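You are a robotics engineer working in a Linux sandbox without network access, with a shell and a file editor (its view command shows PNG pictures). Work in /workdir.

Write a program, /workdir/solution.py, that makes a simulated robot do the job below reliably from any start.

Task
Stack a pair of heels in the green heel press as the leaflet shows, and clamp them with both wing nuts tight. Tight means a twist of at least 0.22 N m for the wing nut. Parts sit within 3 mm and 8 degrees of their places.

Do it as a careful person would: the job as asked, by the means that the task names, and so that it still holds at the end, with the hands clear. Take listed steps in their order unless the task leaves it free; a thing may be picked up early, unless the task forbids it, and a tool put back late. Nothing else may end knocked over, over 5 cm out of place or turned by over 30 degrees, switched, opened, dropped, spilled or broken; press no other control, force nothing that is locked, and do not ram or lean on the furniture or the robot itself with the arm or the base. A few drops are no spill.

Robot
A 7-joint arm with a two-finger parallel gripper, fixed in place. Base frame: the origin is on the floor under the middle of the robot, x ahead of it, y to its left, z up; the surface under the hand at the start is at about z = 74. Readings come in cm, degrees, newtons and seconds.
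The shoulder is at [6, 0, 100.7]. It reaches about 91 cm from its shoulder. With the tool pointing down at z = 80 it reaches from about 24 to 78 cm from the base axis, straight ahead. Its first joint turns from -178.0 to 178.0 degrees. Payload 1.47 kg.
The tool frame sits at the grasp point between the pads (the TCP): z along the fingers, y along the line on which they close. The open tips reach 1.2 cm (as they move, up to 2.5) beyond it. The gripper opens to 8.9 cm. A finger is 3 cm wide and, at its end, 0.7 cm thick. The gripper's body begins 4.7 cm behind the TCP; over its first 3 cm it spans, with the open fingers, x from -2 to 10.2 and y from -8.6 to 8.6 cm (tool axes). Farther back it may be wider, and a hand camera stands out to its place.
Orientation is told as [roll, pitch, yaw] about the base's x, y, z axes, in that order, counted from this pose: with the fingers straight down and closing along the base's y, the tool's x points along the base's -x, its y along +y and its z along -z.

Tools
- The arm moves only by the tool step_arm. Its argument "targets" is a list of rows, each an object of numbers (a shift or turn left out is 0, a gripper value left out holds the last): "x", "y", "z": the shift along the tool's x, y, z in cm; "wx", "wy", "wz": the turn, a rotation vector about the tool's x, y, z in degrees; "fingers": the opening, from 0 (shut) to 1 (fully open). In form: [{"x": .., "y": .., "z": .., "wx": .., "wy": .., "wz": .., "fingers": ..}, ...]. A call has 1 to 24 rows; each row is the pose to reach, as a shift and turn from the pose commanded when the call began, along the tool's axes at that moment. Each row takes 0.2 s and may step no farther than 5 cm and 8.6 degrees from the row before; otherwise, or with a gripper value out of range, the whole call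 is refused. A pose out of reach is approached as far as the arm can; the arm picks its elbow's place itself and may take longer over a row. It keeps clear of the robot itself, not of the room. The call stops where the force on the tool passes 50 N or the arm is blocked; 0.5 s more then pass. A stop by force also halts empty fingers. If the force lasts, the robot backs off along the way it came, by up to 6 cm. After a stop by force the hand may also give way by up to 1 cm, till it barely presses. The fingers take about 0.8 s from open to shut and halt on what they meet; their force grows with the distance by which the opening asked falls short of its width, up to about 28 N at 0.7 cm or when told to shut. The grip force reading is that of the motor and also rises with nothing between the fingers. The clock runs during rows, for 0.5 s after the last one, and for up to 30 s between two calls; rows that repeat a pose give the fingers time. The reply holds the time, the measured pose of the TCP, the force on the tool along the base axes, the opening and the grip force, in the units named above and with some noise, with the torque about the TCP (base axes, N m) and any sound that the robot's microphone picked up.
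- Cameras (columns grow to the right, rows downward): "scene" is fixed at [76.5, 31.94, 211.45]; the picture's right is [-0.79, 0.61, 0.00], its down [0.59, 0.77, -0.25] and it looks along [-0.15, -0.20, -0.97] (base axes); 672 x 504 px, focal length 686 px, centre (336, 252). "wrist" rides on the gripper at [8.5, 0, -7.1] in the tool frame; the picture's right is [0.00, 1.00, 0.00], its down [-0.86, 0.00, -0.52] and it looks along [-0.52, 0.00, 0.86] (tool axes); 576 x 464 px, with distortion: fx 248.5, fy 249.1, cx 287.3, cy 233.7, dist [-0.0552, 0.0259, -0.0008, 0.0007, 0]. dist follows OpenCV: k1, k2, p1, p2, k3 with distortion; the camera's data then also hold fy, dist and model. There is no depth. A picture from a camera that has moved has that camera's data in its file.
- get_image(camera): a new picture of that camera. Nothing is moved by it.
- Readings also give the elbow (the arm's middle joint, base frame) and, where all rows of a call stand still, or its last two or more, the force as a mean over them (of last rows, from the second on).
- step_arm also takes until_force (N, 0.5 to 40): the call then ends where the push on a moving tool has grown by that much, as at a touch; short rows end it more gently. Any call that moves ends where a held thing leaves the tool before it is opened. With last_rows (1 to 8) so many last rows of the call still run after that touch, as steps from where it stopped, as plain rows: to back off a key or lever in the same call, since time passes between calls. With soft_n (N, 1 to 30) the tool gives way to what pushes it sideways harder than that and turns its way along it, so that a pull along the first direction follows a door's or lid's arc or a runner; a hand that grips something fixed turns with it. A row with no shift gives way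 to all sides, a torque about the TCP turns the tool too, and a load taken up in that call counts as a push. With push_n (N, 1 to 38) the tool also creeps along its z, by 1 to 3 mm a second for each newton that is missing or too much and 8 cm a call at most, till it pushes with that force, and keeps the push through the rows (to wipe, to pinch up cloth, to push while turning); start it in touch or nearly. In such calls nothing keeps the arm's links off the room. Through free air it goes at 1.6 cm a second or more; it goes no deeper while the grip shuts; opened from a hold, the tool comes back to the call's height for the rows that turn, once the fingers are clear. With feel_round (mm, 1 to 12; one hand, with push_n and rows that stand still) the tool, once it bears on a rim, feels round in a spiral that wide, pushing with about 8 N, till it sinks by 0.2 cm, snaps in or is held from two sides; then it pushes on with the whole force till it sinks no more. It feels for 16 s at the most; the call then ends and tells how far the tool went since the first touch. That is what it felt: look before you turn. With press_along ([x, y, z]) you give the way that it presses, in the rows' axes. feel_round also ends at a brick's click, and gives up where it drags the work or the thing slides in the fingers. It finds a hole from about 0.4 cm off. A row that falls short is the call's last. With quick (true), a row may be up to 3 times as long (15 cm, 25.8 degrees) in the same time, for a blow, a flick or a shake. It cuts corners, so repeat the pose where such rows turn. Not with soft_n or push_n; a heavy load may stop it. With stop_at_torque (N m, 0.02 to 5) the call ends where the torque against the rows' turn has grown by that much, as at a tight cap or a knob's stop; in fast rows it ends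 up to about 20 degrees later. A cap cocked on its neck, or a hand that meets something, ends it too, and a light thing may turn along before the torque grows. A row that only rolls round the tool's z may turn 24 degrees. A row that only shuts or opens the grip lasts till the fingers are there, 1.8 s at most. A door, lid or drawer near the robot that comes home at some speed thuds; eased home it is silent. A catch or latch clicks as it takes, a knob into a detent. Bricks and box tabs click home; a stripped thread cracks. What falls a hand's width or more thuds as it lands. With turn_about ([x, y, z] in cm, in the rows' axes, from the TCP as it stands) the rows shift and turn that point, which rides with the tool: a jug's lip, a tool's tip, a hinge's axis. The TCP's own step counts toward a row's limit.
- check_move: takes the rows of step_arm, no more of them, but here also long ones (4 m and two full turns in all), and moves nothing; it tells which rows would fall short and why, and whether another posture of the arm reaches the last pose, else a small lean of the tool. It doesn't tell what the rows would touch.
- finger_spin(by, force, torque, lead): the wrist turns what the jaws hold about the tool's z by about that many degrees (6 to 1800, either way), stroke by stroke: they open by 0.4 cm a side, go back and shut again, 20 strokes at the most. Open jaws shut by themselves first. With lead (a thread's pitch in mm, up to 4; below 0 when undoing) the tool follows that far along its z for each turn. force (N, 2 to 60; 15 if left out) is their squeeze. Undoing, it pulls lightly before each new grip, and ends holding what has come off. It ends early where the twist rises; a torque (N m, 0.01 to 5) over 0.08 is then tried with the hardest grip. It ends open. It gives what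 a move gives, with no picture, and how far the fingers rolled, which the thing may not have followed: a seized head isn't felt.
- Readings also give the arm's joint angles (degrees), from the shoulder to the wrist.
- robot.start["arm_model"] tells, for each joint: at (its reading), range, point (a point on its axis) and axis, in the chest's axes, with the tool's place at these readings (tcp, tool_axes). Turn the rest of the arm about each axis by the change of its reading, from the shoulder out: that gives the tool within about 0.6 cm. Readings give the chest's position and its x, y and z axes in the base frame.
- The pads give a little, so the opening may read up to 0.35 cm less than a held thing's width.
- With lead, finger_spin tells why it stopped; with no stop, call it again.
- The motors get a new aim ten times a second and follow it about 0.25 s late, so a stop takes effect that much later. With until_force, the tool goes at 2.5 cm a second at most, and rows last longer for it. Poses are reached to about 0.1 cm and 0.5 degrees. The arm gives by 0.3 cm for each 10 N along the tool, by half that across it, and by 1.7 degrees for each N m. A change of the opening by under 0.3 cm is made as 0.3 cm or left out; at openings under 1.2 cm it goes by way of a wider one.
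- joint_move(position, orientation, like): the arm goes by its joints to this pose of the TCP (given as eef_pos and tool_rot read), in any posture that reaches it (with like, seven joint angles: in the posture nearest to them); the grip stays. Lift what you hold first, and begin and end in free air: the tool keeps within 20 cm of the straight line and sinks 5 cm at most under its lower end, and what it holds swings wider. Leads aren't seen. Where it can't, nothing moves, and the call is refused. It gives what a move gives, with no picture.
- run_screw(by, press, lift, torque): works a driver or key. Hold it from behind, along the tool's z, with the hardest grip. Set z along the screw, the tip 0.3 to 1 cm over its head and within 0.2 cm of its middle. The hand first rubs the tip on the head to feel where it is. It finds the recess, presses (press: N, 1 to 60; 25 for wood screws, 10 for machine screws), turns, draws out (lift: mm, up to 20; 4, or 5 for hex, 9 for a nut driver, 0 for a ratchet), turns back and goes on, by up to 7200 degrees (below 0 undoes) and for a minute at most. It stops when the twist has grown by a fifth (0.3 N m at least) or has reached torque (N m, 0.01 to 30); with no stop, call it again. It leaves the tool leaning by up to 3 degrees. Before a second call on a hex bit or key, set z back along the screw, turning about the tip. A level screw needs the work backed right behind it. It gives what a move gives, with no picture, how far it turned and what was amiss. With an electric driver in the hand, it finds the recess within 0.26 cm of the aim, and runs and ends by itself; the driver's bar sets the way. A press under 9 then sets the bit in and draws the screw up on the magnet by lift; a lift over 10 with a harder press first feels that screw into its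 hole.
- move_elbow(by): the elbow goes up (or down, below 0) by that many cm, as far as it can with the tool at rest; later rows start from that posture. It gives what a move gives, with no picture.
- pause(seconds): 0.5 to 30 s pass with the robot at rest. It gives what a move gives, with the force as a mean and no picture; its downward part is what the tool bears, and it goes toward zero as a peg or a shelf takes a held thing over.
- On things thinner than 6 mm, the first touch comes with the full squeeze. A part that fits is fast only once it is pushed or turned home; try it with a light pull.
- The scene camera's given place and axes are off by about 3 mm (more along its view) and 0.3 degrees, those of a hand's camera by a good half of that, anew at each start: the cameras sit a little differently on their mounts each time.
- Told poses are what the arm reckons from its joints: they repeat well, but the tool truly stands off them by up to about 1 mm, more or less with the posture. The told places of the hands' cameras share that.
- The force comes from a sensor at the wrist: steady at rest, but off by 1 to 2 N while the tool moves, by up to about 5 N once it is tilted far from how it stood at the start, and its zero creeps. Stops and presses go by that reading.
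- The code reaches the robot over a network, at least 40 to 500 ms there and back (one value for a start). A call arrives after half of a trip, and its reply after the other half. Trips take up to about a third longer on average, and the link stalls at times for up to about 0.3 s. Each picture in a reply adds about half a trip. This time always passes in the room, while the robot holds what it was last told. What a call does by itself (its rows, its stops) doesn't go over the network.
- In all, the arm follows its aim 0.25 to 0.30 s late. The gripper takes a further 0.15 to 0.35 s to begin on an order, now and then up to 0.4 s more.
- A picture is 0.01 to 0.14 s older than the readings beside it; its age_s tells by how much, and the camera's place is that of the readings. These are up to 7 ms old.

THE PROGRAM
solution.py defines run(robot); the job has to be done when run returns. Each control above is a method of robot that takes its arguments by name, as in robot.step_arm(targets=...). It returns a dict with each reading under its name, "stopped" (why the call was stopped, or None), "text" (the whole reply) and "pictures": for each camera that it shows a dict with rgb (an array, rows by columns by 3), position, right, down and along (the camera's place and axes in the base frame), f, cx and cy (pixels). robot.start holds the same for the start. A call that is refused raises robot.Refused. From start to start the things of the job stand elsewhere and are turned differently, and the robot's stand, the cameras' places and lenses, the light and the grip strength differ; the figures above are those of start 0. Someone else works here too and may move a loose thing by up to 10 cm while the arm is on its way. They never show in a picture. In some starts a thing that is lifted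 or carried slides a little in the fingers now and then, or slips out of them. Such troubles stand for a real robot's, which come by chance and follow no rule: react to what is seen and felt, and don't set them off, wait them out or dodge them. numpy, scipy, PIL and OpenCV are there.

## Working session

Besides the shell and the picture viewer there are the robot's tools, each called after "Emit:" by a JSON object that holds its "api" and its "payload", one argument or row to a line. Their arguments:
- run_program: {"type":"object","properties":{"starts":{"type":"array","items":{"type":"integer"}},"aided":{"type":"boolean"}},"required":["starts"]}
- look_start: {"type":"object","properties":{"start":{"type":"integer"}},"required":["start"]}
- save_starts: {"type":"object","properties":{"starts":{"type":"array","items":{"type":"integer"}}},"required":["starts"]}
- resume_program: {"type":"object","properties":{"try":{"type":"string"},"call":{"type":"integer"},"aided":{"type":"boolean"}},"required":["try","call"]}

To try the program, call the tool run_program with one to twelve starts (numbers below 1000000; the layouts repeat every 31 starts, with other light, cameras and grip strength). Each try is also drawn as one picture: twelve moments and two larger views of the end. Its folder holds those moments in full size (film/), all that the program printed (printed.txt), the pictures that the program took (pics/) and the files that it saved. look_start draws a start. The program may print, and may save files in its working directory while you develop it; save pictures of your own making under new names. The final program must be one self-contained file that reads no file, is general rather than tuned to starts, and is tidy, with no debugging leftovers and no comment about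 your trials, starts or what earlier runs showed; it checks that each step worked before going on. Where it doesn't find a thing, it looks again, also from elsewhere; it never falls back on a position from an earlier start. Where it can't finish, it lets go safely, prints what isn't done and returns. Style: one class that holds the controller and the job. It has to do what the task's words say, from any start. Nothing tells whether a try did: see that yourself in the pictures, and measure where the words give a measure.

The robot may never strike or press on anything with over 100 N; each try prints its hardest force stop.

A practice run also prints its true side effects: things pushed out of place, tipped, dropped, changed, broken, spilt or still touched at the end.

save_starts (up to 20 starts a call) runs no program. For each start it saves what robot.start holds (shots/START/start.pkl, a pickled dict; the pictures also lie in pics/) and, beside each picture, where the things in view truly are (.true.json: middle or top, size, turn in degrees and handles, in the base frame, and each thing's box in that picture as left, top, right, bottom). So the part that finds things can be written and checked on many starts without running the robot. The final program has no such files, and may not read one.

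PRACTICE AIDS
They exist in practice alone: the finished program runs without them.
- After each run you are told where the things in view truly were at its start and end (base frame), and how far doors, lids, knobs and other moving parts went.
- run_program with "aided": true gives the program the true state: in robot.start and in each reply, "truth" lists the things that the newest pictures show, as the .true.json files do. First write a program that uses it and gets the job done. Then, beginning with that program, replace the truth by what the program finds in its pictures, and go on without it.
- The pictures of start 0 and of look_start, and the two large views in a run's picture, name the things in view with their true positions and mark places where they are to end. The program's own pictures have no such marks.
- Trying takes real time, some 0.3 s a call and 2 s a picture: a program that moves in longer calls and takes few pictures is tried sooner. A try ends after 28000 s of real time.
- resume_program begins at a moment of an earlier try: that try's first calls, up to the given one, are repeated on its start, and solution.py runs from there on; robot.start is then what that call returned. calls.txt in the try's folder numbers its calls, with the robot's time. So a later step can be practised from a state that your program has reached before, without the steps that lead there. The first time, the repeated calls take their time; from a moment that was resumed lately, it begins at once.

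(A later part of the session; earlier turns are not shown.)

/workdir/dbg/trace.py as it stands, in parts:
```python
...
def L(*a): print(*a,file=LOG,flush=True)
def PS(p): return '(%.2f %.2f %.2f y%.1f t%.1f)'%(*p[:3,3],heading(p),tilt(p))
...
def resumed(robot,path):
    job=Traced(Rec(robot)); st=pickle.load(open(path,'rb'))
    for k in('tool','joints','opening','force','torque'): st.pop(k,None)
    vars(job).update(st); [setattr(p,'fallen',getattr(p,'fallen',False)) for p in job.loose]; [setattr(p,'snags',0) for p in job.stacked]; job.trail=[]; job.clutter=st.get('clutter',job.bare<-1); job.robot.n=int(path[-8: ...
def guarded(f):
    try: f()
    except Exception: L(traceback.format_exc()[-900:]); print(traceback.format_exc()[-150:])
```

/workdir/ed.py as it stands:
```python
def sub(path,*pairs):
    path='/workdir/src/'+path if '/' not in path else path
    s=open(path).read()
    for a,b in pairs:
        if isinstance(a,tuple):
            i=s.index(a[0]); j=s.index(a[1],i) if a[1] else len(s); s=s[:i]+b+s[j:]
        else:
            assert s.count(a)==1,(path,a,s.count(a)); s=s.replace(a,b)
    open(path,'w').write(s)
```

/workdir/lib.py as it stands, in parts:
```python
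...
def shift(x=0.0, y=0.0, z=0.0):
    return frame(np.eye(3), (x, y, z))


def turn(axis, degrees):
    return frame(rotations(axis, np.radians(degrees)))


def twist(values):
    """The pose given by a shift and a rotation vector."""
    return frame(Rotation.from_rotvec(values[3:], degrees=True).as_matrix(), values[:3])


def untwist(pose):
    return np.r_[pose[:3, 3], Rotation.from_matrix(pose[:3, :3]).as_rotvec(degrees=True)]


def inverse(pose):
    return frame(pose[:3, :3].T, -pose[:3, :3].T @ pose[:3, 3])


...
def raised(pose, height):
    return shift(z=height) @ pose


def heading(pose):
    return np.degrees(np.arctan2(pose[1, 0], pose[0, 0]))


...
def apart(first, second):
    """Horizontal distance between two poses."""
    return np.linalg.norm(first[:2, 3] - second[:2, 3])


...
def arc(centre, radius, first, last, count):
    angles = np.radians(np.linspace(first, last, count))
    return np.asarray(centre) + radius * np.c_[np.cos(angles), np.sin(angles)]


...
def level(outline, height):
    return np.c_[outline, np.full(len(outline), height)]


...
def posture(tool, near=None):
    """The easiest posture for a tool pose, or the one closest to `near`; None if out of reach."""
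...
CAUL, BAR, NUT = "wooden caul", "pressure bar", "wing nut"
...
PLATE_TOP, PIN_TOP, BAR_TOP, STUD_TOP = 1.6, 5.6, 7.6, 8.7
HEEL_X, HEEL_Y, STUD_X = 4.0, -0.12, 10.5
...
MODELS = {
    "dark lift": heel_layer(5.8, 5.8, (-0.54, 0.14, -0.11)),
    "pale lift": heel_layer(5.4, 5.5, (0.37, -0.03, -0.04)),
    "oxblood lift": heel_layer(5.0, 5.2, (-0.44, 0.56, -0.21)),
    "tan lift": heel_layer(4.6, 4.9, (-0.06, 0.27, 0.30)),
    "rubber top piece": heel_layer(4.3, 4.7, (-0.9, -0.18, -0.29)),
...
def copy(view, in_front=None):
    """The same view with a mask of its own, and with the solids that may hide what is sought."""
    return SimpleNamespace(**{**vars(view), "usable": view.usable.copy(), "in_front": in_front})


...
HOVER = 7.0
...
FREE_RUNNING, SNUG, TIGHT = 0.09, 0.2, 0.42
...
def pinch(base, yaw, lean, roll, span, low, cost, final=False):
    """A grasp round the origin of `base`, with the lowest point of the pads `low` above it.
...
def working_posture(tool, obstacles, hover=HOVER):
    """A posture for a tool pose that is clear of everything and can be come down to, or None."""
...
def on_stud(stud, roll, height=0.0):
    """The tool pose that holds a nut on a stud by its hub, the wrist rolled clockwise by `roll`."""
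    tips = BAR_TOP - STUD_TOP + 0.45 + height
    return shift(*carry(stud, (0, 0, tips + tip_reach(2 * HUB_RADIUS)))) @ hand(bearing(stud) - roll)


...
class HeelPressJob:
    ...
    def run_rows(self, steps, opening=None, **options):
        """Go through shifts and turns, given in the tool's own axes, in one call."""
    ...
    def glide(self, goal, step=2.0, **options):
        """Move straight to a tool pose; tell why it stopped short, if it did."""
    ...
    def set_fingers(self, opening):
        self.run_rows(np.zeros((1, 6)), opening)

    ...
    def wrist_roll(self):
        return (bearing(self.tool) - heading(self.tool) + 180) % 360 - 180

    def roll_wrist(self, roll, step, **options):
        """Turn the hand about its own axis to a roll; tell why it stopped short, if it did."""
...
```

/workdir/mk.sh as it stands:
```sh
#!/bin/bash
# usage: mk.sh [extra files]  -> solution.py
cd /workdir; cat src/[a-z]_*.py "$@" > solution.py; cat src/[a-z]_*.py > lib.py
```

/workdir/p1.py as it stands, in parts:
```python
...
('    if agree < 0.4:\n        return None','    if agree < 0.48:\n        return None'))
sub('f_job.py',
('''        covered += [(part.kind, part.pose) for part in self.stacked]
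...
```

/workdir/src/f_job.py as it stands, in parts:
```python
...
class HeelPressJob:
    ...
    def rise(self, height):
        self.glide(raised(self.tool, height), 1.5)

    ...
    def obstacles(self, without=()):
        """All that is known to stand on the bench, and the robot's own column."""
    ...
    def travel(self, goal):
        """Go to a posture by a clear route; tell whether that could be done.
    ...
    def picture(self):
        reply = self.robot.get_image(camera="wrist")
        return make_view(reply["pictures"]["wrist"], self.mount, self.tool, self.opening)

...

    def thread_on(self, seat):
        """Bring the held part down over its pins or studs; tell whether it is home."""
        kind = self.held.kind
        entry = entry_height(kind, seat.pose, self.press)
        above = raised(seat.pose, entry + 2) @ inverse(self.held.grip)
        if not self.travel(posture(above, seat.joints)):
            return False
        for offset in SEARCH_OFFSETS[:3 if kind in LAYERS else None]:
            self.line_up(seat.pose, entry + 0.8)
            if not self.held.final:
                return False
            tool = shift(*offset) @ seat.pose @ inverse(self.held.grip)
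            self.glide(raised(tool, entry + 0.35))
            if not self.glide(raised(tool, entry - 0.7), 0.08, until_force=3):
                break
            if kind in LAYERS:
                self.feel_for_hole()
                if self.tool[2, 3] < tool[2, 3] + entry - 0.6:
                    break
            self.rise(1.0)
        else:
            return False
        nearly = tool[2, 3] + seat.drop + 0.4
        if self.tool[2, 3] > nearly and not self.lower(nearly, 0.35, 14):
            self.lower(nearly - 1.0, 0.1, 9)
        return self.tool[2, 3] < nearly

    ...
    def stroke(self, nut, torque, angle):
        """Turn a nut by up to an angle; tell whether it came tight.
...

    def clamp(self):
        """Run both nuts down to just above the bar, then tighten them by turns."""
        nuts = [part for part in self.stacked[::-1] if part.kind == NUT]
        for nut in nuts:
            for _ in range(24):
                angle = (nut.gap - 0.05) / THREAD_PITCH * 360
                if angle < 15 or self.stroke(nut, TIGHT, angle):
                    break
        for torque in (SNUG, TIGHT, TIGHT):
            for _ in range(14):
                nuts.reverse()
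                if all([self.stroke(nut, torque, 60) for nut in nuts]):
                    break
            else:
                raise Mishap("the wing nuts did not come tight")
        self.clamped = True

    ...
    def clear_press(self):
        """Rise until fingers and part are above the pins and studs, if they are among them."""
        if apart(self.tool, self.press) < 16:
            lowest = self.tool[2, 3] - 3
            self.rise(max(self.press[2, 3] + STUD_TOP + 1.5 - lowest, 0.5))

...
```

```bash
cd /workdir && ls runs/036_start147/state* | tail -1 && cat > dbg/e20.py <<'EOF'

def run(robot):
    job=resumed(robot,'/workdir/runs/036_start147/'+sorted(f for f in __import__('os').listdir('/workdir/runs/036_start147') if f.startswith('state'))[-1])
    def go():
        stud=min(job.press@shift(x,0,STUD_TOP) for x in (STUD_X,)) if 0 else min([job.press@shift(x,0,STUD_TOP) for x in (-STUD_X,STUD_X)],key=lambda s:apart(s,job.tool))
        L('stud',PS(stud),'roll',job.wrist_roll())
        job.set_fingers(0); job.roll_wrist(-155,8)
        base=job.tool[:3,3].copy()
        for d in [(0,0,0,0,0),(.15,0,0,0,0),(-.15,0,0,0,0),(0,.15,0,0,0),(0,-.15,0,0,0),(0,0,0,2,0),(0,0,0,-2,0),(0,0,0,0,2),(0,0,0,0,-2),(0,0,0,0,0)]:
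            t=on_stud(stud,-155); t[:3,3]=base+d[:3]; piv=shift(*stud[:2,3],82.2)
            job.glide(piv@twist(np.r_[0,0,0,d[3],d[4],0])@inverse(piv)@t); f0=job.force.copy()
            z=job.torque[2]; st=False
            job.roll_wrist(-95,4); rec=[]
            while job.wrist_roll()<0 and not st:
                job.roll_wrist(job.wrist_roll()+8,1,stop_at_torque=.4); rec.append('%.0f:%.2f'%(job.wrist_roll(),job.torque[2]-z)); st=job.torque[2]-z>.36
            L('TRIAL',d,'F0',f0,'F',job.force,'STUCK' if st else 'passed',' '.join(rec))
            job.roll_wrist(-155,8)
    guarded(go); L('END')
EOF
./mk.sh dbg/trace.py dbg/e20.py; grep -n "^ *48[2-6]\b" runs/036_start147/calls.txt | cut -c1-120
```

```text
runs/036_start147/state0406.pkl
482:482 947.4 s step_arm
483:483 949.5 s step_arm
484:484 950.5 s step_arm
485:485 951.6 s step_arm
486:486 953.4 s step_arm
```

Emit:
{"api": "resume_program", "payload": {
  "try": "036_start147",
  "call": 485,
  "aided": true
}}

```text
start 147: the program ran to its end; ended at 1364 s after 153 calls; force stops 0; side effects: hp nut0 is still touched; picture: runs/037_start147/film.png
truly, at the start (base frame, cm): dark lift middle [11.6, -73.4, 74.4], turned -148.0 degrees; dark lift middle [-7.4, -26.1, 74.4], turned -56.0 degrees; pale lift middle [12.3, -34.4, 74.4], turned 81.0 degrees; pale lift middle [13.1, -45.3, 74.4], turned 3.0 degrees; oxblood lift middle [25.1, -24.6, 74.4], turned -91.0 degrees; oxblood lift middle [-5.4, -64.8, 74.4], turned -29.0 degrees; tan lift middle [28.8, -49.5, 74.4], turned 131.0 degrees; tan lift middle [29.6, -41.2, 74.4], turned -25.0 degrees; rubber top piece middle [15.7, -58.8, 74.4], turned -28.0 degrees; rubber top piece middle [1.4, -26.4, 74.4], turned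 128.0 degrees; wooden caul middle [7.4, -29.0, 75.4], turned 127.0 degrees; pressure bar middle [-11.8, -50.3, 75.6], turned 88.0 degrees; wing nut middle [2.0, -76.6, 74.8], turned 95.0 degrees; wing nut middle [-16.2, -20.4, 74.8], turned 61.0 degrees; leaflet middle [-24.6, -47.0, 87.3], turned 90.0 degrees; bar rest middle [-8.5, -50.4, 74.6], turned 88.0 degrees
truly, at the end (base frame, cm): dark lift middle [3.0, -43.0, 76.0], turned 90.0 degrees; dark lift middle [3.0, -51.0, 76.0], turned 89.0 degrees; pale lift middle [3.1, -43.0, 76.8], turned 90.0 degrees; pale lift middle [3.2, -51.0, 76.8], turned 90.0 degrees; oxblood lift middle [3.3, -42.9, 77.6], turned 90.0 degrees; oxblood lift middle [3.3, -51.0, 77.6], turned 90.0 degrees; tan lift middle [3.5, -51.0, 78.4], turned 90.0 degrees; rubber top piece middle [3.5, -43.0, 79.2], turned 90.0 degrees; rubber top piece middle [3.5, -51.0, 79.2], turned 90.0 degrees; wooden caul middle [3.5, -47.0, 80.2], turned 90.0 degrees; pressure bar middle [3.5, -47.0, 81.2], turned 90.0 degrees; wing nut middle [3.5, -57.5, 82.9], turned 42.0 degrees; wing nut middle [3.5, -36.5, 83.4], turned 1.0 degrees; bar rest middle [-8.5, -50.4, 74.6], turned 88.0 degrees; leaflet middle [-24.6, -47.0, 87.3], turned 90.0 degrees; right toe half middle [15.8, -85.9, 76.2], turned 90.0 degrees
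```

```bash
cd /workdir && grep -E "TRIAL|stud|END|Error" runs/037_start147/log.txt | cut -c1-260
```

```text
stud (3.39 -57.67 82.71 y89.9 t0.0) roll 43.057840223865924
TRIAL (0, 0, 0, 0, 0) F0 [2.9 5.9 3.3] F [0.6 0.  0. ] passed -87:0.05 -79:0.06 -71:0.05 -63:0.04 -55:0.05 -47:0.04 -39:0.05 -31:0.04 -23:0.06 -15:0.05 -7:0.05 1:0.04
TRIAL (0.15, 0, 0, 0, 0) F0 [-0.1  3.8  0.9] F [-2.6 -0.2 -0.4] passed -87:0.00 -79:-0.01 -71:0.01 -63:0.01 -55:0.00 -47:0.01 -39:0.01 -31:0.02 -23:0.02 -15:0.02 -7:0.02 1:0.01
TRIAL (-0.15, 0, 0, 0, 0) F0 [-0.5  2.5  0.6] F [ 0.2 -0.3 -0.2] passed -87:0.07 -79:0.07 -71:0.07 -63:0.07 -55:0.07 -47:0.06 -39:0.07 -31:0.04 -23:0.06 -15:0.05 -7:0.07 1:0.07
TRIAL (0, 0.15, 0, 0, 0) F0 [ 1.9 -2.5 -0.1] F [ 0.5 -5.6 -0.4] passed -87:0.03 -79:0.04 -71:0.04 -63:0.03 -55:0.04 -47:0.03 -39:0.04 -31:0.04 -23:0.04 -15:0.03 -7:0.03 1:0.04
TRIAL (0, -0.15, 0, 0, 0) F0 [0.9 0.1 1.8] F [-1.7 -3.9 -0.2] passed -87:0.03 -79:0.02 -71:0.03 -63:0.04 -55:0.03 -47:0.04 -39:0.03 -31:0.03 -23:0.03 -15:0.03 -8:0.04 0:0.03
TRIAL (0, 0, 0, 2, 0) F0 [-2.5 -2.7  1. ] F [-2.  -4.2  0.1] passed -87:0.06 -79:0.07 -71:0.08 -63:0.07 -55:0.07 -47:0.08 -39:0.06 -31:0.08 -23:0.08 -15:0.07 -7:0.08 1:0.07
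TRIAL (0, 0, 0, -2, 0) F0 [-3.1 -6.1  0.2] F [-3.5 -7.  -0.2] passed -87:0.03 -79:0.01 -71:0.03 -63:0.03 -55:0.02 -47:0.02 -39:0.02 -31:0.03 -23:0.02 -15:0.01 -7:0.02 1:0.02
TRIAL (0, 0, 0, 0, 2) F0 [-4.2 -6.6 -0.3] F [-3.4 -9.8 -0.2] passed -87:0.10 -79:0.09 -71:0.09 -63:0.09 -55:0.10 -47:0.10 -39:0.08 -31:0.10 -23:0.09 -15:0.09 -7:0.09 1:0.09
TRIAL (0, 0, 0, 0, -2) F0 [-3.6 -8.5 -0.1] F [-4.  -9.8 -0.1] passed -87:0.05 -79:0.07 -71:0.08 -63:0.08 -55:0.08 -47:0.09 -39:0.08 -31:0.09 -23:0.08 -15:0.04 -7:0.07 1:0.07
TRIAL (0, 0, 0, 0, 0) F0 [-4.6 -8.7  0. ] F [-4.3 -9.5 -0.1] passed -87:0.05 -79:0.05 -71:0.05 -63:0.05 -55:0.06 -47:0.05 -39:0.06 -31:0.05 -23:-0.01 -15:0.05 -7:0.04 1:-0.03
END
```

```bash
cd /workdir && cat > dbg/e20.py <<'EOF'

def run(robot):
    job=resumed(robot,'/workdir/runs/036_start147/state0406.pkl')
    def go():
        stud=min([job.press@shift(x,0,STUD_TOP) for x in (-STUD_X,STUD_X)],key=lambda s:apart(s,job.tool))
        job.set_fingers(0)
        def move(d):
            t=job.tool; piv=shift(*stud[:2,3],82.2)
            job.run_rows([untwist(inverse(t)@piv@twist(np.array(d,float))@inverse(piv)@t)]*2)
        for d in [(0,0,0,0,0),(.15,0,0,0,0),(-.15,0,0,0,0),(0,.15,0,0,0),(0,-.15,0,0,0),(0,0,0,2,0),(0,0,0,-2,0),(0,0,0,0,2),(0,0,0,0,-2),(0,0,-.3,0,0),(0,0,.3,0,0),(0,0,0,0,0)]:
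            job.set_fingers(3); job.set_fingers(3); z=job.torque[2]; f=job.force.copy(); job.glide(on_stud(stud,job.wrist_roll())); job.set_fingers(0)
            job.roll_wrist(10,8)
            move((*d,0)); f0=job.force-f; st=False; rec=[]
            job.roll_wrist(60,4)
            while job.wrist_roll()<148 and not st:
                job.roll_wrist(job.wrist_roll()+8,1,stop_at_torque=.4); rec.append('%.0f:%.2f'%(job.wrist_roll(),job.torque[2]-z)); st=job.torque[2]-z>.34
            L('TRIAL',d,'F0',f0,'F',job.force-f,'STUCK' if st else 'passed',' '.join(rec))
            job.roll_wrist(30,8); job.roll_wrist(50,8)
    guarded(go); L('END')
EOF
./mk.sh dbg/trace.py dbg/e20.py
```

```text
(no output)
```

Emit:
{"api": "resume_program", "payload": {
  "try": "036_start147",
  "call": 485
}}

```text
start 147: the program ran to its end; ended at 1333 s after 179 calls; force stops 0; side effects: hp nut0 is still touched; picture: runs/038_start147/film.png
truly, at the start (base frame, cm): dark lift middle [11.6, -73.4, 74.4], turned -148.0 degrees; dark lift middle [-7.4, -26.1, 74.4], turned -56.0 degrees; pale lift middle [12.3, -34.4, 74.4], turned 81.0 degrees; pale lift middle [13.1, -45.3, 74.4], turned 3.0 degrees; oxblood lift middle [25.1, -24.6, 74.4], turned -91.0 degrees; oxblood lift middle [-5.4, -64.8, 74.4], turned -29.0 degrees; tan lift middle [28.8, -49.5, 74.4], turned 131.0 degrees; tan lift middle [29.6, -41.2, 74.4], turned -25.0 degrees; rubber top piece middle [15.7, -58.8, 74.4], turned -28.0 degrees; rubber top piece middle [1.4, -26.4, 74.4], turned 128.0 degrees; wooden caul middle [7.4, -29.0, 75.4], turned 127.0 degrees; pressure bar middle [-11.8, -50.3, 75.6], turned 88.0 degrees; wing nut middle [2.0, -76.6, 74.8], turned 95.0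 degrees; wing nut middle [-16.2, -20.4, 74.8], turned 61.0 degrees; leaflet middle [-24.6, -47.0, 87.3], turned 90.0 degrees; bar rest middle [-8.5, -50.4, 74.6], turned 88.0 degrees
truly, at the end (base frame, cm): dark lift middle [3.0, -43.0, 76.0], turned 90.0 degrees; dark lift middle [3.0, -51.0, 76.0], turned 89.0 degrees; pale lift middle [3.1, -43.0, 76.8], turned 90.0 degrees; pale lift middle [3.2, -51.0, 76.8], turned 89.0 degrees; oxblood lift middle [3.3, -42.9, 77.6], turned 90.0 degrees; oxblood lift middle [3.3, -51.0, 77.6], turned 89.0 degrees; tan lift middle [3.4, -43.1, 78.4], turned 90.0 degrees; tan lift middle [3.5, -51.0, 78.4], turned 89.0 degrees; rubber top piece middle [3.5, -43.0, 79.2], turned 90.0 degrees; rubber top piece middle [3.5, -51.0, 79.2], turned 89.0 degrees; wooden caul middle [3.5, -47.0, 80.2], turned 90.0 degrees; pressure bar middle [3.5, -47.1, 81.2], turned 90.0 degrees; wing nut middle [3.5, -57.5, 82.8], turned -162.0 degrees; wing nut middle [3.5, -36.5, 83.4], turned 1.0 degrees; bar rest middle [-8.5, -50.4, 74.6], turned 88.0 degrees; leaflet middle [-24.6, -47.0, 87.3], turned 90.0 degrees
```

```bash
cd /workdir && grep -E "TRIAL|stud|END|Error" runs/038_start147/log.txt | cut -c1-260
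```

```text
TRIAL (0, 0, 0, 0, 0) F0 [ 0.3 -0.1  0.1] F [-1.   4.6  0. ] STUCK 68:0.18 76:0.13 83:0.06 92:-0.01 99:0.18 107:0.36
TRIAL (0.15, 0, 0, 0, 0) F0 [-2.  -0.8 -0.2] F [-2.   3.6 -0.2] STUCK 67:0.17 75:0.11 84:0.08 92:0.00 100:0.17 107:0.35
TRIAL (-0.15, 0, 0, 0, 0) F0 [2.2 1.7 0.1] F [-1.5  9.1  0.1] STUCK 68:0.16 76:0.13 84:0.08 92:0.06 99:0.41
TRIAL (0, 0.15, 0, 0, 0) F0 [ 1.5 -2.9  0. ] F [ 0.7 -3.5  0. ] STUCK 68:0.17 76:0.12 84:0.05 92:-0.02 99:0.26 107:0.37
TRIAL (0, -0.15, 0, 0, 0) F0 [0.3 2.8 0.5] F [-1.7  5.5  0.2] STUCK 68:0.17 76:0.13 84:0.04 92:-0.01 99:0.23 107:0.41
TRIAL (0, 0, 0, 2, 0) F0 [-0.8  3.7  0.7] F [-1.5  7.5  1. ] STUCK 67:0.14 76:0.11 84:0.05 92:-0.04 100:0.27 107:0.43
TRIAL (0, 0, 0, -2, 0) F0 [-0.2  1.5  0.2] F [-2.   8.   1.2] STUCK 67:0.17 75:0.12 83:0.06 92:-0.02 99:0.29 107:0.47
TRIAL (0, 0, 0, 0, 2) F0 [-2.2  2.1  0.1] F [-2.   7.9  0.7] STUCK 68:0.18 75:0.15 84:0.06 92:0.00 100:0.25 107:0.42
TRIAL (0, 0, 0, 0, -2) F0 [-1.3  2.8 -0.1] F [-2.7 11.6  3. ] STUCK 68:0.17 76:0.14 84:0.07 92:0.00 99:0.35
TRIAL (0, 0, -0.3, 0, 0) F0 [-1.5  3.1  3.7] F [-2.1 10.4  3.9] STUCK 67:0.18 76:0.13 84:0.07 92:-0.01 99:0.30 107:0.46
TRIAL (0, 0, 0.3, 0, 0) F0 [-1.   2.8 -6. ] F [-3.2  9.8 -1.7] STUCK 67:0.17 75:0.14 84:0.07 92:0.00 99:0.28 107:0.46
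TRIAL (0, 0, 0, 0, 0) F0 [-1.6  3.9  0. ] F [-1.5 13.1  1.8] STUCK 68:0.19 75:0.15 84:0.10 92:0.02 99:0.31 107:0.46
END
```

```bash
cd /workdir && cat > /tmp/e7.py <<'EOF'
import sys; sys.path.insert(0,'/workdir')
from ed import sub
sub('f_job.py',
('''    def thread_on(self, seat):''','''    def stir_down(self):
        """Press the gripped bar down and stir it, so that it hangs on no shoulder of a stud."""
        loop = np.r_[np.zeros((3, 2)), arc((0, 0), 0.22, 0, 540, 19), np.zeros((2, 2))]
        steps = np.c_[level(loop, 0) @ self.tool[:3, :3], np.zeros((len(loop), 3))]
        self.run_rows(steps, push_n=10, press_along=(-self.tool[2, :3]).tolist())

    def thread_on(self, seat):'''),
('''    def clamp(self):''','''    def reseat_bar(self):
        bar = next(part for part in self.stacked if part.kind == BAR)
        for yaw, along in product((0, 180), (0, -2, 2)):
            tool = pinch(bar.pose @ shift(along), yaw, 0, 0, MODELS[BAR].width, 0.3, 0).tool
            joints = working_posture(tool, self.obstacles())
            if joints is not None and self.travel(posture(raised(tool, HOVER), joints)):
                self.glide(raised(tool, 3), opening=3.2)
                if not self.glide(tool, 0.4, until_force=4):
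                    self.set_fingers(0)
                    self.stir_down()
                    self.set_fingers(3.2)
                return self.rise(HOVER)

    def clamp(self):'''))
EOF
python /tmp/e7.py; cat > dbg/e20.py <<'EOF'

def run(robot):
    job=resumed(robot,'/workdir/runs/036_start147/state0406.pkl')
    def go():
        stud=min([job.press@shift(x,0,STUD_TOP) for x in (-STUD_X,STUD_X)],key=lambda s:apart(s,job.tool))
        nut=SimpleNamespace(kind=NUT,stud=stud,pose=raised(stud,-.8),gap=.136,roll=job.wrist_roll(),snags=0); job.stacked.append(nut)
        job.clear_press(); job.reseat_bar(); job.picture()
        for i in range(4): job.stroke(nut,TIGHT,min(180,(nut.gap-.04)/.125*360+1))
    guarded(go); L('END')
EOF
./mk.sh dbg/trace.py dbg/e20.py; sed -n '/FETCH pressure/,/FETCH wing/p' runs/036_start147/log.txt | tail -13 | sed "s/  */ /g; s/stopped in row/row/; s/'//g" | cut -c1-190
```

```text
 #310 step (15, {x: -0.06, y: -0.05, z: 1.09, wx: 0.15, wy: -0.2, wz: -0.23}) {until_force: 3} t576 [3.53, -49.13, 85.13] [0.3, 0.1, 89.9] F[-0.5, -1.1, -3.7] T[-0.09, 0.01, 0.08] w1.99 row 
 #311 step (2, {z: -1.0}) t578 [3.62, -49.07, 86.19] [-0.1, -0.2, 89.7] F[0.1, -0.1, -3.0] T[-0.03, 0.02, 0.0] w1.99 
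 #312 step (2, {x: 0.17, y: 0.13, z: 0.09, wx: -0.25, wy: 0.1, wz: -0.23}) t579 [3.45, -49.22, 86.11] [0.4, 0.0, 90.3] F[0.0, 0.0, -3.1] T[-0.04, 0.0, 0.0] w1.99 
 #313 picture
 grip pressure bar [-2.07 0.04 2.62] up [-0. 0. -1.] x [-1. 0. 0.] shift 0.05 final True agree 0.84 err [-0.12 -0.15 -0.01] yaw 90/90.0 tilt 0/0
 #314 step (2, {x: -0.11, y: 0.09, z: 0.43, wx: 0.33, wy: -0.08, wz: 0.36}) t580 [3.32, -49.12, 85.71] [-0.1, 0.0, 89.7] F[0.1, -0.1, -3.0] T[-0.03, 0.02, 0.0] w1.99 
 #315 step (15, {y: -0.04, z: 1.08, wx: -0.17, wy: -0.08, wz: -0.24}) {until_force: 3} t584 [3.36, -49.13, 84.63] [-0.1, -0.3, 89.9] F[0.1, 0.0, -2.9] T[-0.05, 0.01, 0.01] w1.99 
 #316 step (4, {z: 0.8}) {until_force: 14} t586 [3.35, -49.14, 83.76] [-0.1, -0.3, 89.9] F[0.0, 0.0, -2.9] T[-0.04, 0.0, 0.01] w1.99 
 #317 step (11, {z: 0.93}) {until_force: 9} t588 [3.37, -49.16, 83.4] [-0.1, -0.1, 89.9] F[0.0, -0.6, -1.6] T[-0.11, 0.02, 0.0] w1.99 row 10: the force on the tool changed by as much as was 
 #318 step (1, {fingers: 0.37}) t590 [3.38, -49.16, 83.41] [-0.1, -0.2, 89.9] F[-0.1, 0.0, -0.2] T[0.01, -0.02, -0.01] w3.24 
 #319 step (6, {x: -0.02, z: -7.0}) t592 [3.4, -49.16, 90.4] [-0.1, -0.1, 89.8] F[0.0, 0.0, -0.3] T[0.01, 0.0, 0.0] w3.29 
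 #320 picture
FETCH wing nut at call 320 cpu 74
```

Emit:
{"api": "resume_program", "payload": {
  "try": "036_start147",
  "call": 485
}}

```text
start 147: the program ran to its end; ended at 1082 s after 47 calls; force stops 0; side effects: none; picture: runs/039_start147/film.png
truly, at the start (base frame, cm): dark lift middle [11.6, -73.4, 74.4], turned -148.0 degrees; dark lift middle [-7.4, -26.1, 74.4], turned -56.0 degrees; pale lift middle [12.3, -34.4, 74.4], turned 81.0 degrees; pale lift middle [13.1, -45.3, 74.4], turned 3.0 degrees; oxblood lift middle [25.1, -24.6, 74.4], turned -91.0 degrees; oxblood lift middle [-5.4, -64.8, 74.4], turned -29.0 degrees; tan lift middle [28.8, -49.5, 74.4], turned 131.0 degrees; tan lift middle [29.6, -41.2, 74.4], turned -25.0 degrees; rubber top piece middle [15.7, -58.8, 74.4], turned -28.0 degrees; rubber top piece middle [1.4, -26.4, 74.4], turned 128.0 degrees; wooden caul middle [7.4, -29.0, 75.4], turned 127.0 degrees; pressure bar middle [-11.8, -50.3, 75.6], turned 88.0 degrees; wing nut middle [2.0, -76.6, 74.8], turned 95.0 degrees; wing nut middle [-16.2, -20.4, 74.8], turned 61.0 degrees; leaflet middle [-24.6, -47.0, 87.3], turned 90.0 degrees; bar rest middle [-8.5, -50.4, 74.6], turned 88.0 degrees
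truly, at the end (base frame, cm): dark lift middle [3.0, -43.0, 76.0], turned 90.0 degrees; dark lift middle [3.0, -51.0, 76.0], turned 89.0 degrees; pale lift middle [3.1, -43.0, 76.8], turned 90.0 degrees; pale lift middle [3.2, -51.0, 76.8], turned 90.0 degrees; oxblood lift middle [3.3, -42.9, 77.6], turned 90.0 degrees; oxblood lift middle [3.3, -51.0, 77.6], turned 90.0 degrees; tan lift middle [3.4, -43.0, 78.4], turned 90.0 degrees; tan lift middle [3.5, -51.0, 78.4], turned 90.0 degrees; rubber top piece middle [3.5, -43.0, 79.2], turned 90.0 degrees; rubber top piece middle [3.5, -51.0, 79.2], turned 90.0 degrees; wooden caul middle [3.5, -47.0, 80.2], turned 90.0 degrees; pressure bar middle [3.5, -47.0, 81.3], turned 90.0 degrees; wing nut middle [3.5, -57.5, 82.8], turned 177.0 degrees; wing nut middle [3.5, -36.5, 83.4], turned 1.0 degrees; bar rest middle [-8.5, -50.4, 74.6], turned 88.0 degrees; leaflet middle [-24.6, -47.0, 87.3], turned 90.0 degrees
```

```bash
cd /workdir && grep -E -A1 "stroke|push_n|END|Error|MISHAP" runs/039_start147/log.txt | grep -v "^--"| sed "s/  */ /g; s/stopped in row/row/; s/'//g" | cut -c1-260;  grep -B3 push_n runs/039_start147/log.txt | sed "s/  */ /g; s/stopped in row/row/; s/'//g" | cut -c1-200
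```

```text
 #412 step (24, {}) {push_n: 10, press_along: [-0.001745328365898187, -0.006981249664896758, 0.9999741076557991]} t968 [3.33, -49.21, 83.73] [0.4, 0.1, -90.0] F[0.9, 5.4, 11.1] T[0.17, 0.1, -0.06] w1.99 
 #413 step (1, {fingers: 0.36}) t970 [3.33, -49.2, 83.73] [0.4, 0.1, -90.0] F[0.5, -0.2, -0.1] T[0.04, 0.1, 0.01] w3.17 
 stroke x3 T0.42 gap 0.136->0.136 False
 #429 step (1, {wz: 10.04}) t1012 [3.38, -57.62, 84.55] [0.2, -0.4, 43.4] F[0.6, 0.0, -0.5] T[0.0, 0.09, 0.01] w5.76 
 stroke x3 T0.42 gap 0.136->0.114 False
 #438 step (9, {wz: -191.16}) t1041 [3.38, -57.56, 84.67] [0.4, 0.2, 162.5] F[0.3, -0.2, -0.2] T[0.05, 0.06, 0.0] w5.76 
 stroke x3 T0.42 gap 0.114->0.132 False
 #445 step (9, {wz: 190.09}) t1057 [3.47, -57.57, 84.62] [0.1, -0.3, 32.9] F[0.9, -0.3, -0.2] T[0.06, 0.12, 0.01] w5.76 
 stroke x3 T0.42 gap 0.132->0.115 False
END
 #409 step (4, {z: 4.04, wx: -0.1, wy: 0.2, wz: 0.16, fingers: 0.36}) t958 [3.42, -49.13, 86.6] [-0.1, 0.0, -90.3] F[0.1, 0.0, -0.1] T[0.01, 0.03, 0.01] w3.17 
 #410 step (9, {x: -0.04, z: 2.92, wx: -0.1, wz: -0.24}) {until_force: 4} t961 [3.36, -49.2, 83.75] [0.4, 0.1, -90.2] F[0.4, -0.1, 0.0] T[0.02, 0.07, 0.0] w3.17 
 #411 step (1, {fingers: 0.0}) t962 [3.34, -49.2, 83.74] [0.4, 0.1, -89.9] F[-0.2, -0.2, -0.2] T[0.03, 0.09, -0.1] w1.99 
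 #412 step (24, {}) {push_n: 10, press_along: [-0.001745328365898187, -0.006981249664896758, 0.9999741076557991]} t968 [3.33, -49.21, 83.73] [0.4, 0.1, -90.0] F[0.9, 5.4, 11.1] T[0.17, 0.1, -0.06] w1.
```

```bash
cd /workdir && cat > /tmp/e8.py <<'EOF'
import sys; sys.path.insert(0,'/workdir')
from ed import sub
sub('f_job.py',
(('    def stir_down(self):','    def thread_on(self, seat):'),'''    def shuffle_down(self):
        """Press the gripped bar down and work it to and fro: it can hang on a stud's shoulder."""
        across = 0.35 * np.sin(np.radians(np.arange(24) * 30))
        for along in (0, 0.15, -0.3):
            ways = level(np.c_[np.full(24, along), across], 0) @ turn(Z, heading(self.press))[:3, :3].T
            self.run_rows(np.c_[ways @ self.tool[:3, :3], 0 * ways], push_n=8,
                          press_along=(-self.tool[2, :3]).tolist())

'''),('self.stir_down()','self.shuffle_down()'))
EOF
python /tmp/e8.py; ./mk.sh dbg/trace.py dbg/e20.py
```

```text
(no output)
```

Emit:
{"api": "resume_program", "payload": {
  "try": "036_start147",
  "call": 485
}}

```text
start 147: the program ran to its end; ended at 1093 s after 50 calls; force stops 0; side effects: none; picture: runs/040_start147/film.png
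truly, at the start (base frame, cm): dark lift middle [11.6, -73.4, 74.4], turned -148.0 degrees; dark lift middle [-7.4, -26.1, 74.4], turned -56.0 degrees; pale lift middle [12.3, -34.4, 74.4], turned 81.0 degrees; pale lift middle [13.1, -45.3, 74.4], turned 3.0 degrees; oxblood lift middle [25.1, -24.6, 74.4], turned -91.0 degrees; oxblood lift middle [-5.4, -64.8, 74.4], turned -29.0 degrees; tan lift middle [28.8, -49.5, 74.4], turned 131.0 degrees; tan lift middle [29.6, -41.2, 74.4], turned -25.0 degrees; rubber top piece middle [15.7, -58.8, 74.4], turned -28.0 degrees; rubber top piece middle [1.4, -26.4, 74.4], turned 128.0 degrees; wooden caul middle [7.4, -29.0, 75.4], turned 127.0 degrees; pressure bar middle [-11.8, -50.3, 75.6], turned 88.0 degrees; wing nut middle [2.0, -76.6, 74.8], turned 95.0 degrees; wing nut middle [-16.2, -20.4, 74.8], turned 61.0 degrees; leaflet middle [-24.6, -47.0, 87.3], turned 90.0 degrees; bar rest middle [-8.5, -50.4, 74.6], turned 88.0 degrees
truly, at the end (base frame, cm): dark lift middle [3.0, -43.0, 76.0], turned 90.0 degrees; dark lift middle [3.0, -51.0, 76.0], turned 89.0 degrees; pale lift middle [3.1, -43.0, 76.8], turned 90.0 degrees; pale lift middle [3.2, -51.0, 76.8], turned 90.0 degrees; oxblood lift middle [3.3, -42.9, 77.6], turned 90.0 degrees; oxblood lift middle [3.3, -51.0, 77.6], turned 90.0 degrees; tan lift middle [3.4, -43.0, 78.4], turned 90.0 degrees; tan lift middle [3.5, -51.0, 78.4], turned 90.0 degrees; rubber top piece middle [3.5, -43.0, 79.2], turned 90.0 degrees; rubber top piece middle [3.5, -51.0, 79.2], turned 90.0 degrees; wooden caul middle [3.5, -47.0, 80.2], turned 90.0 degrees; pressure bar middle [3.5, -47.0, 81.2], turned 90.0 degrees; wing nut middle [3.5, -57.5, 82.8], turned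 -154.0 degrees; wing nut middle [3.5, -36.5, 83.4], turned 1.0 degrees; bar rest middle [-8.5, -50.4, 74.6], turned 88.0 degrees; leaflet middle [-24.6, -47.0, 87.3], turned 90.0 degrees
```

```bash
cd /workdir && grep -E "stroke|push_n|END|Error|MISHAP" runs/040_start147/log.txt | sed "s/  */ /g; s/stopped in row/row/; s/'//g; s/press_along.*}//" | cut -c1-260
```

```text
 #412 step (24, {y: 0.17}) {push_n: 8,  t968 [3.42, -49.18, 83.73] [-0.1, 0.0, -90.5] F[-1.9, 6.2, 9.5] T[0.13, 0.11, -0.01] w1.99 
 #413 step (24, {x: 0.15, y: 0.17}) {push_n: 8,  t973 [3.43, -49.17, 83.72] [-0.2, -0.4, -90.5] F[-4.9, 1.8, 7.6] T[0.1, 0.14, 0.05] w1.99 
 #414 step (24, {x: -0.3, y: 0.18}) {push_n: 8,  t979 [3.43, -49.18, 83.71] [-0.3, 0.0, -90.6] F[-6.9, 7.5, 7.7] T[0.07, 0.17, 0.11] w1.99 
 stroke x3 T0.42 gap 0.136->0.135 False
 stroke x3 T0.42 gap 0.135->0.138 False
 stroke x3 T0.42 gap 0.138->0.116 False
 stroke x3 T0.42 gap 0.116->0.133 False
END
```

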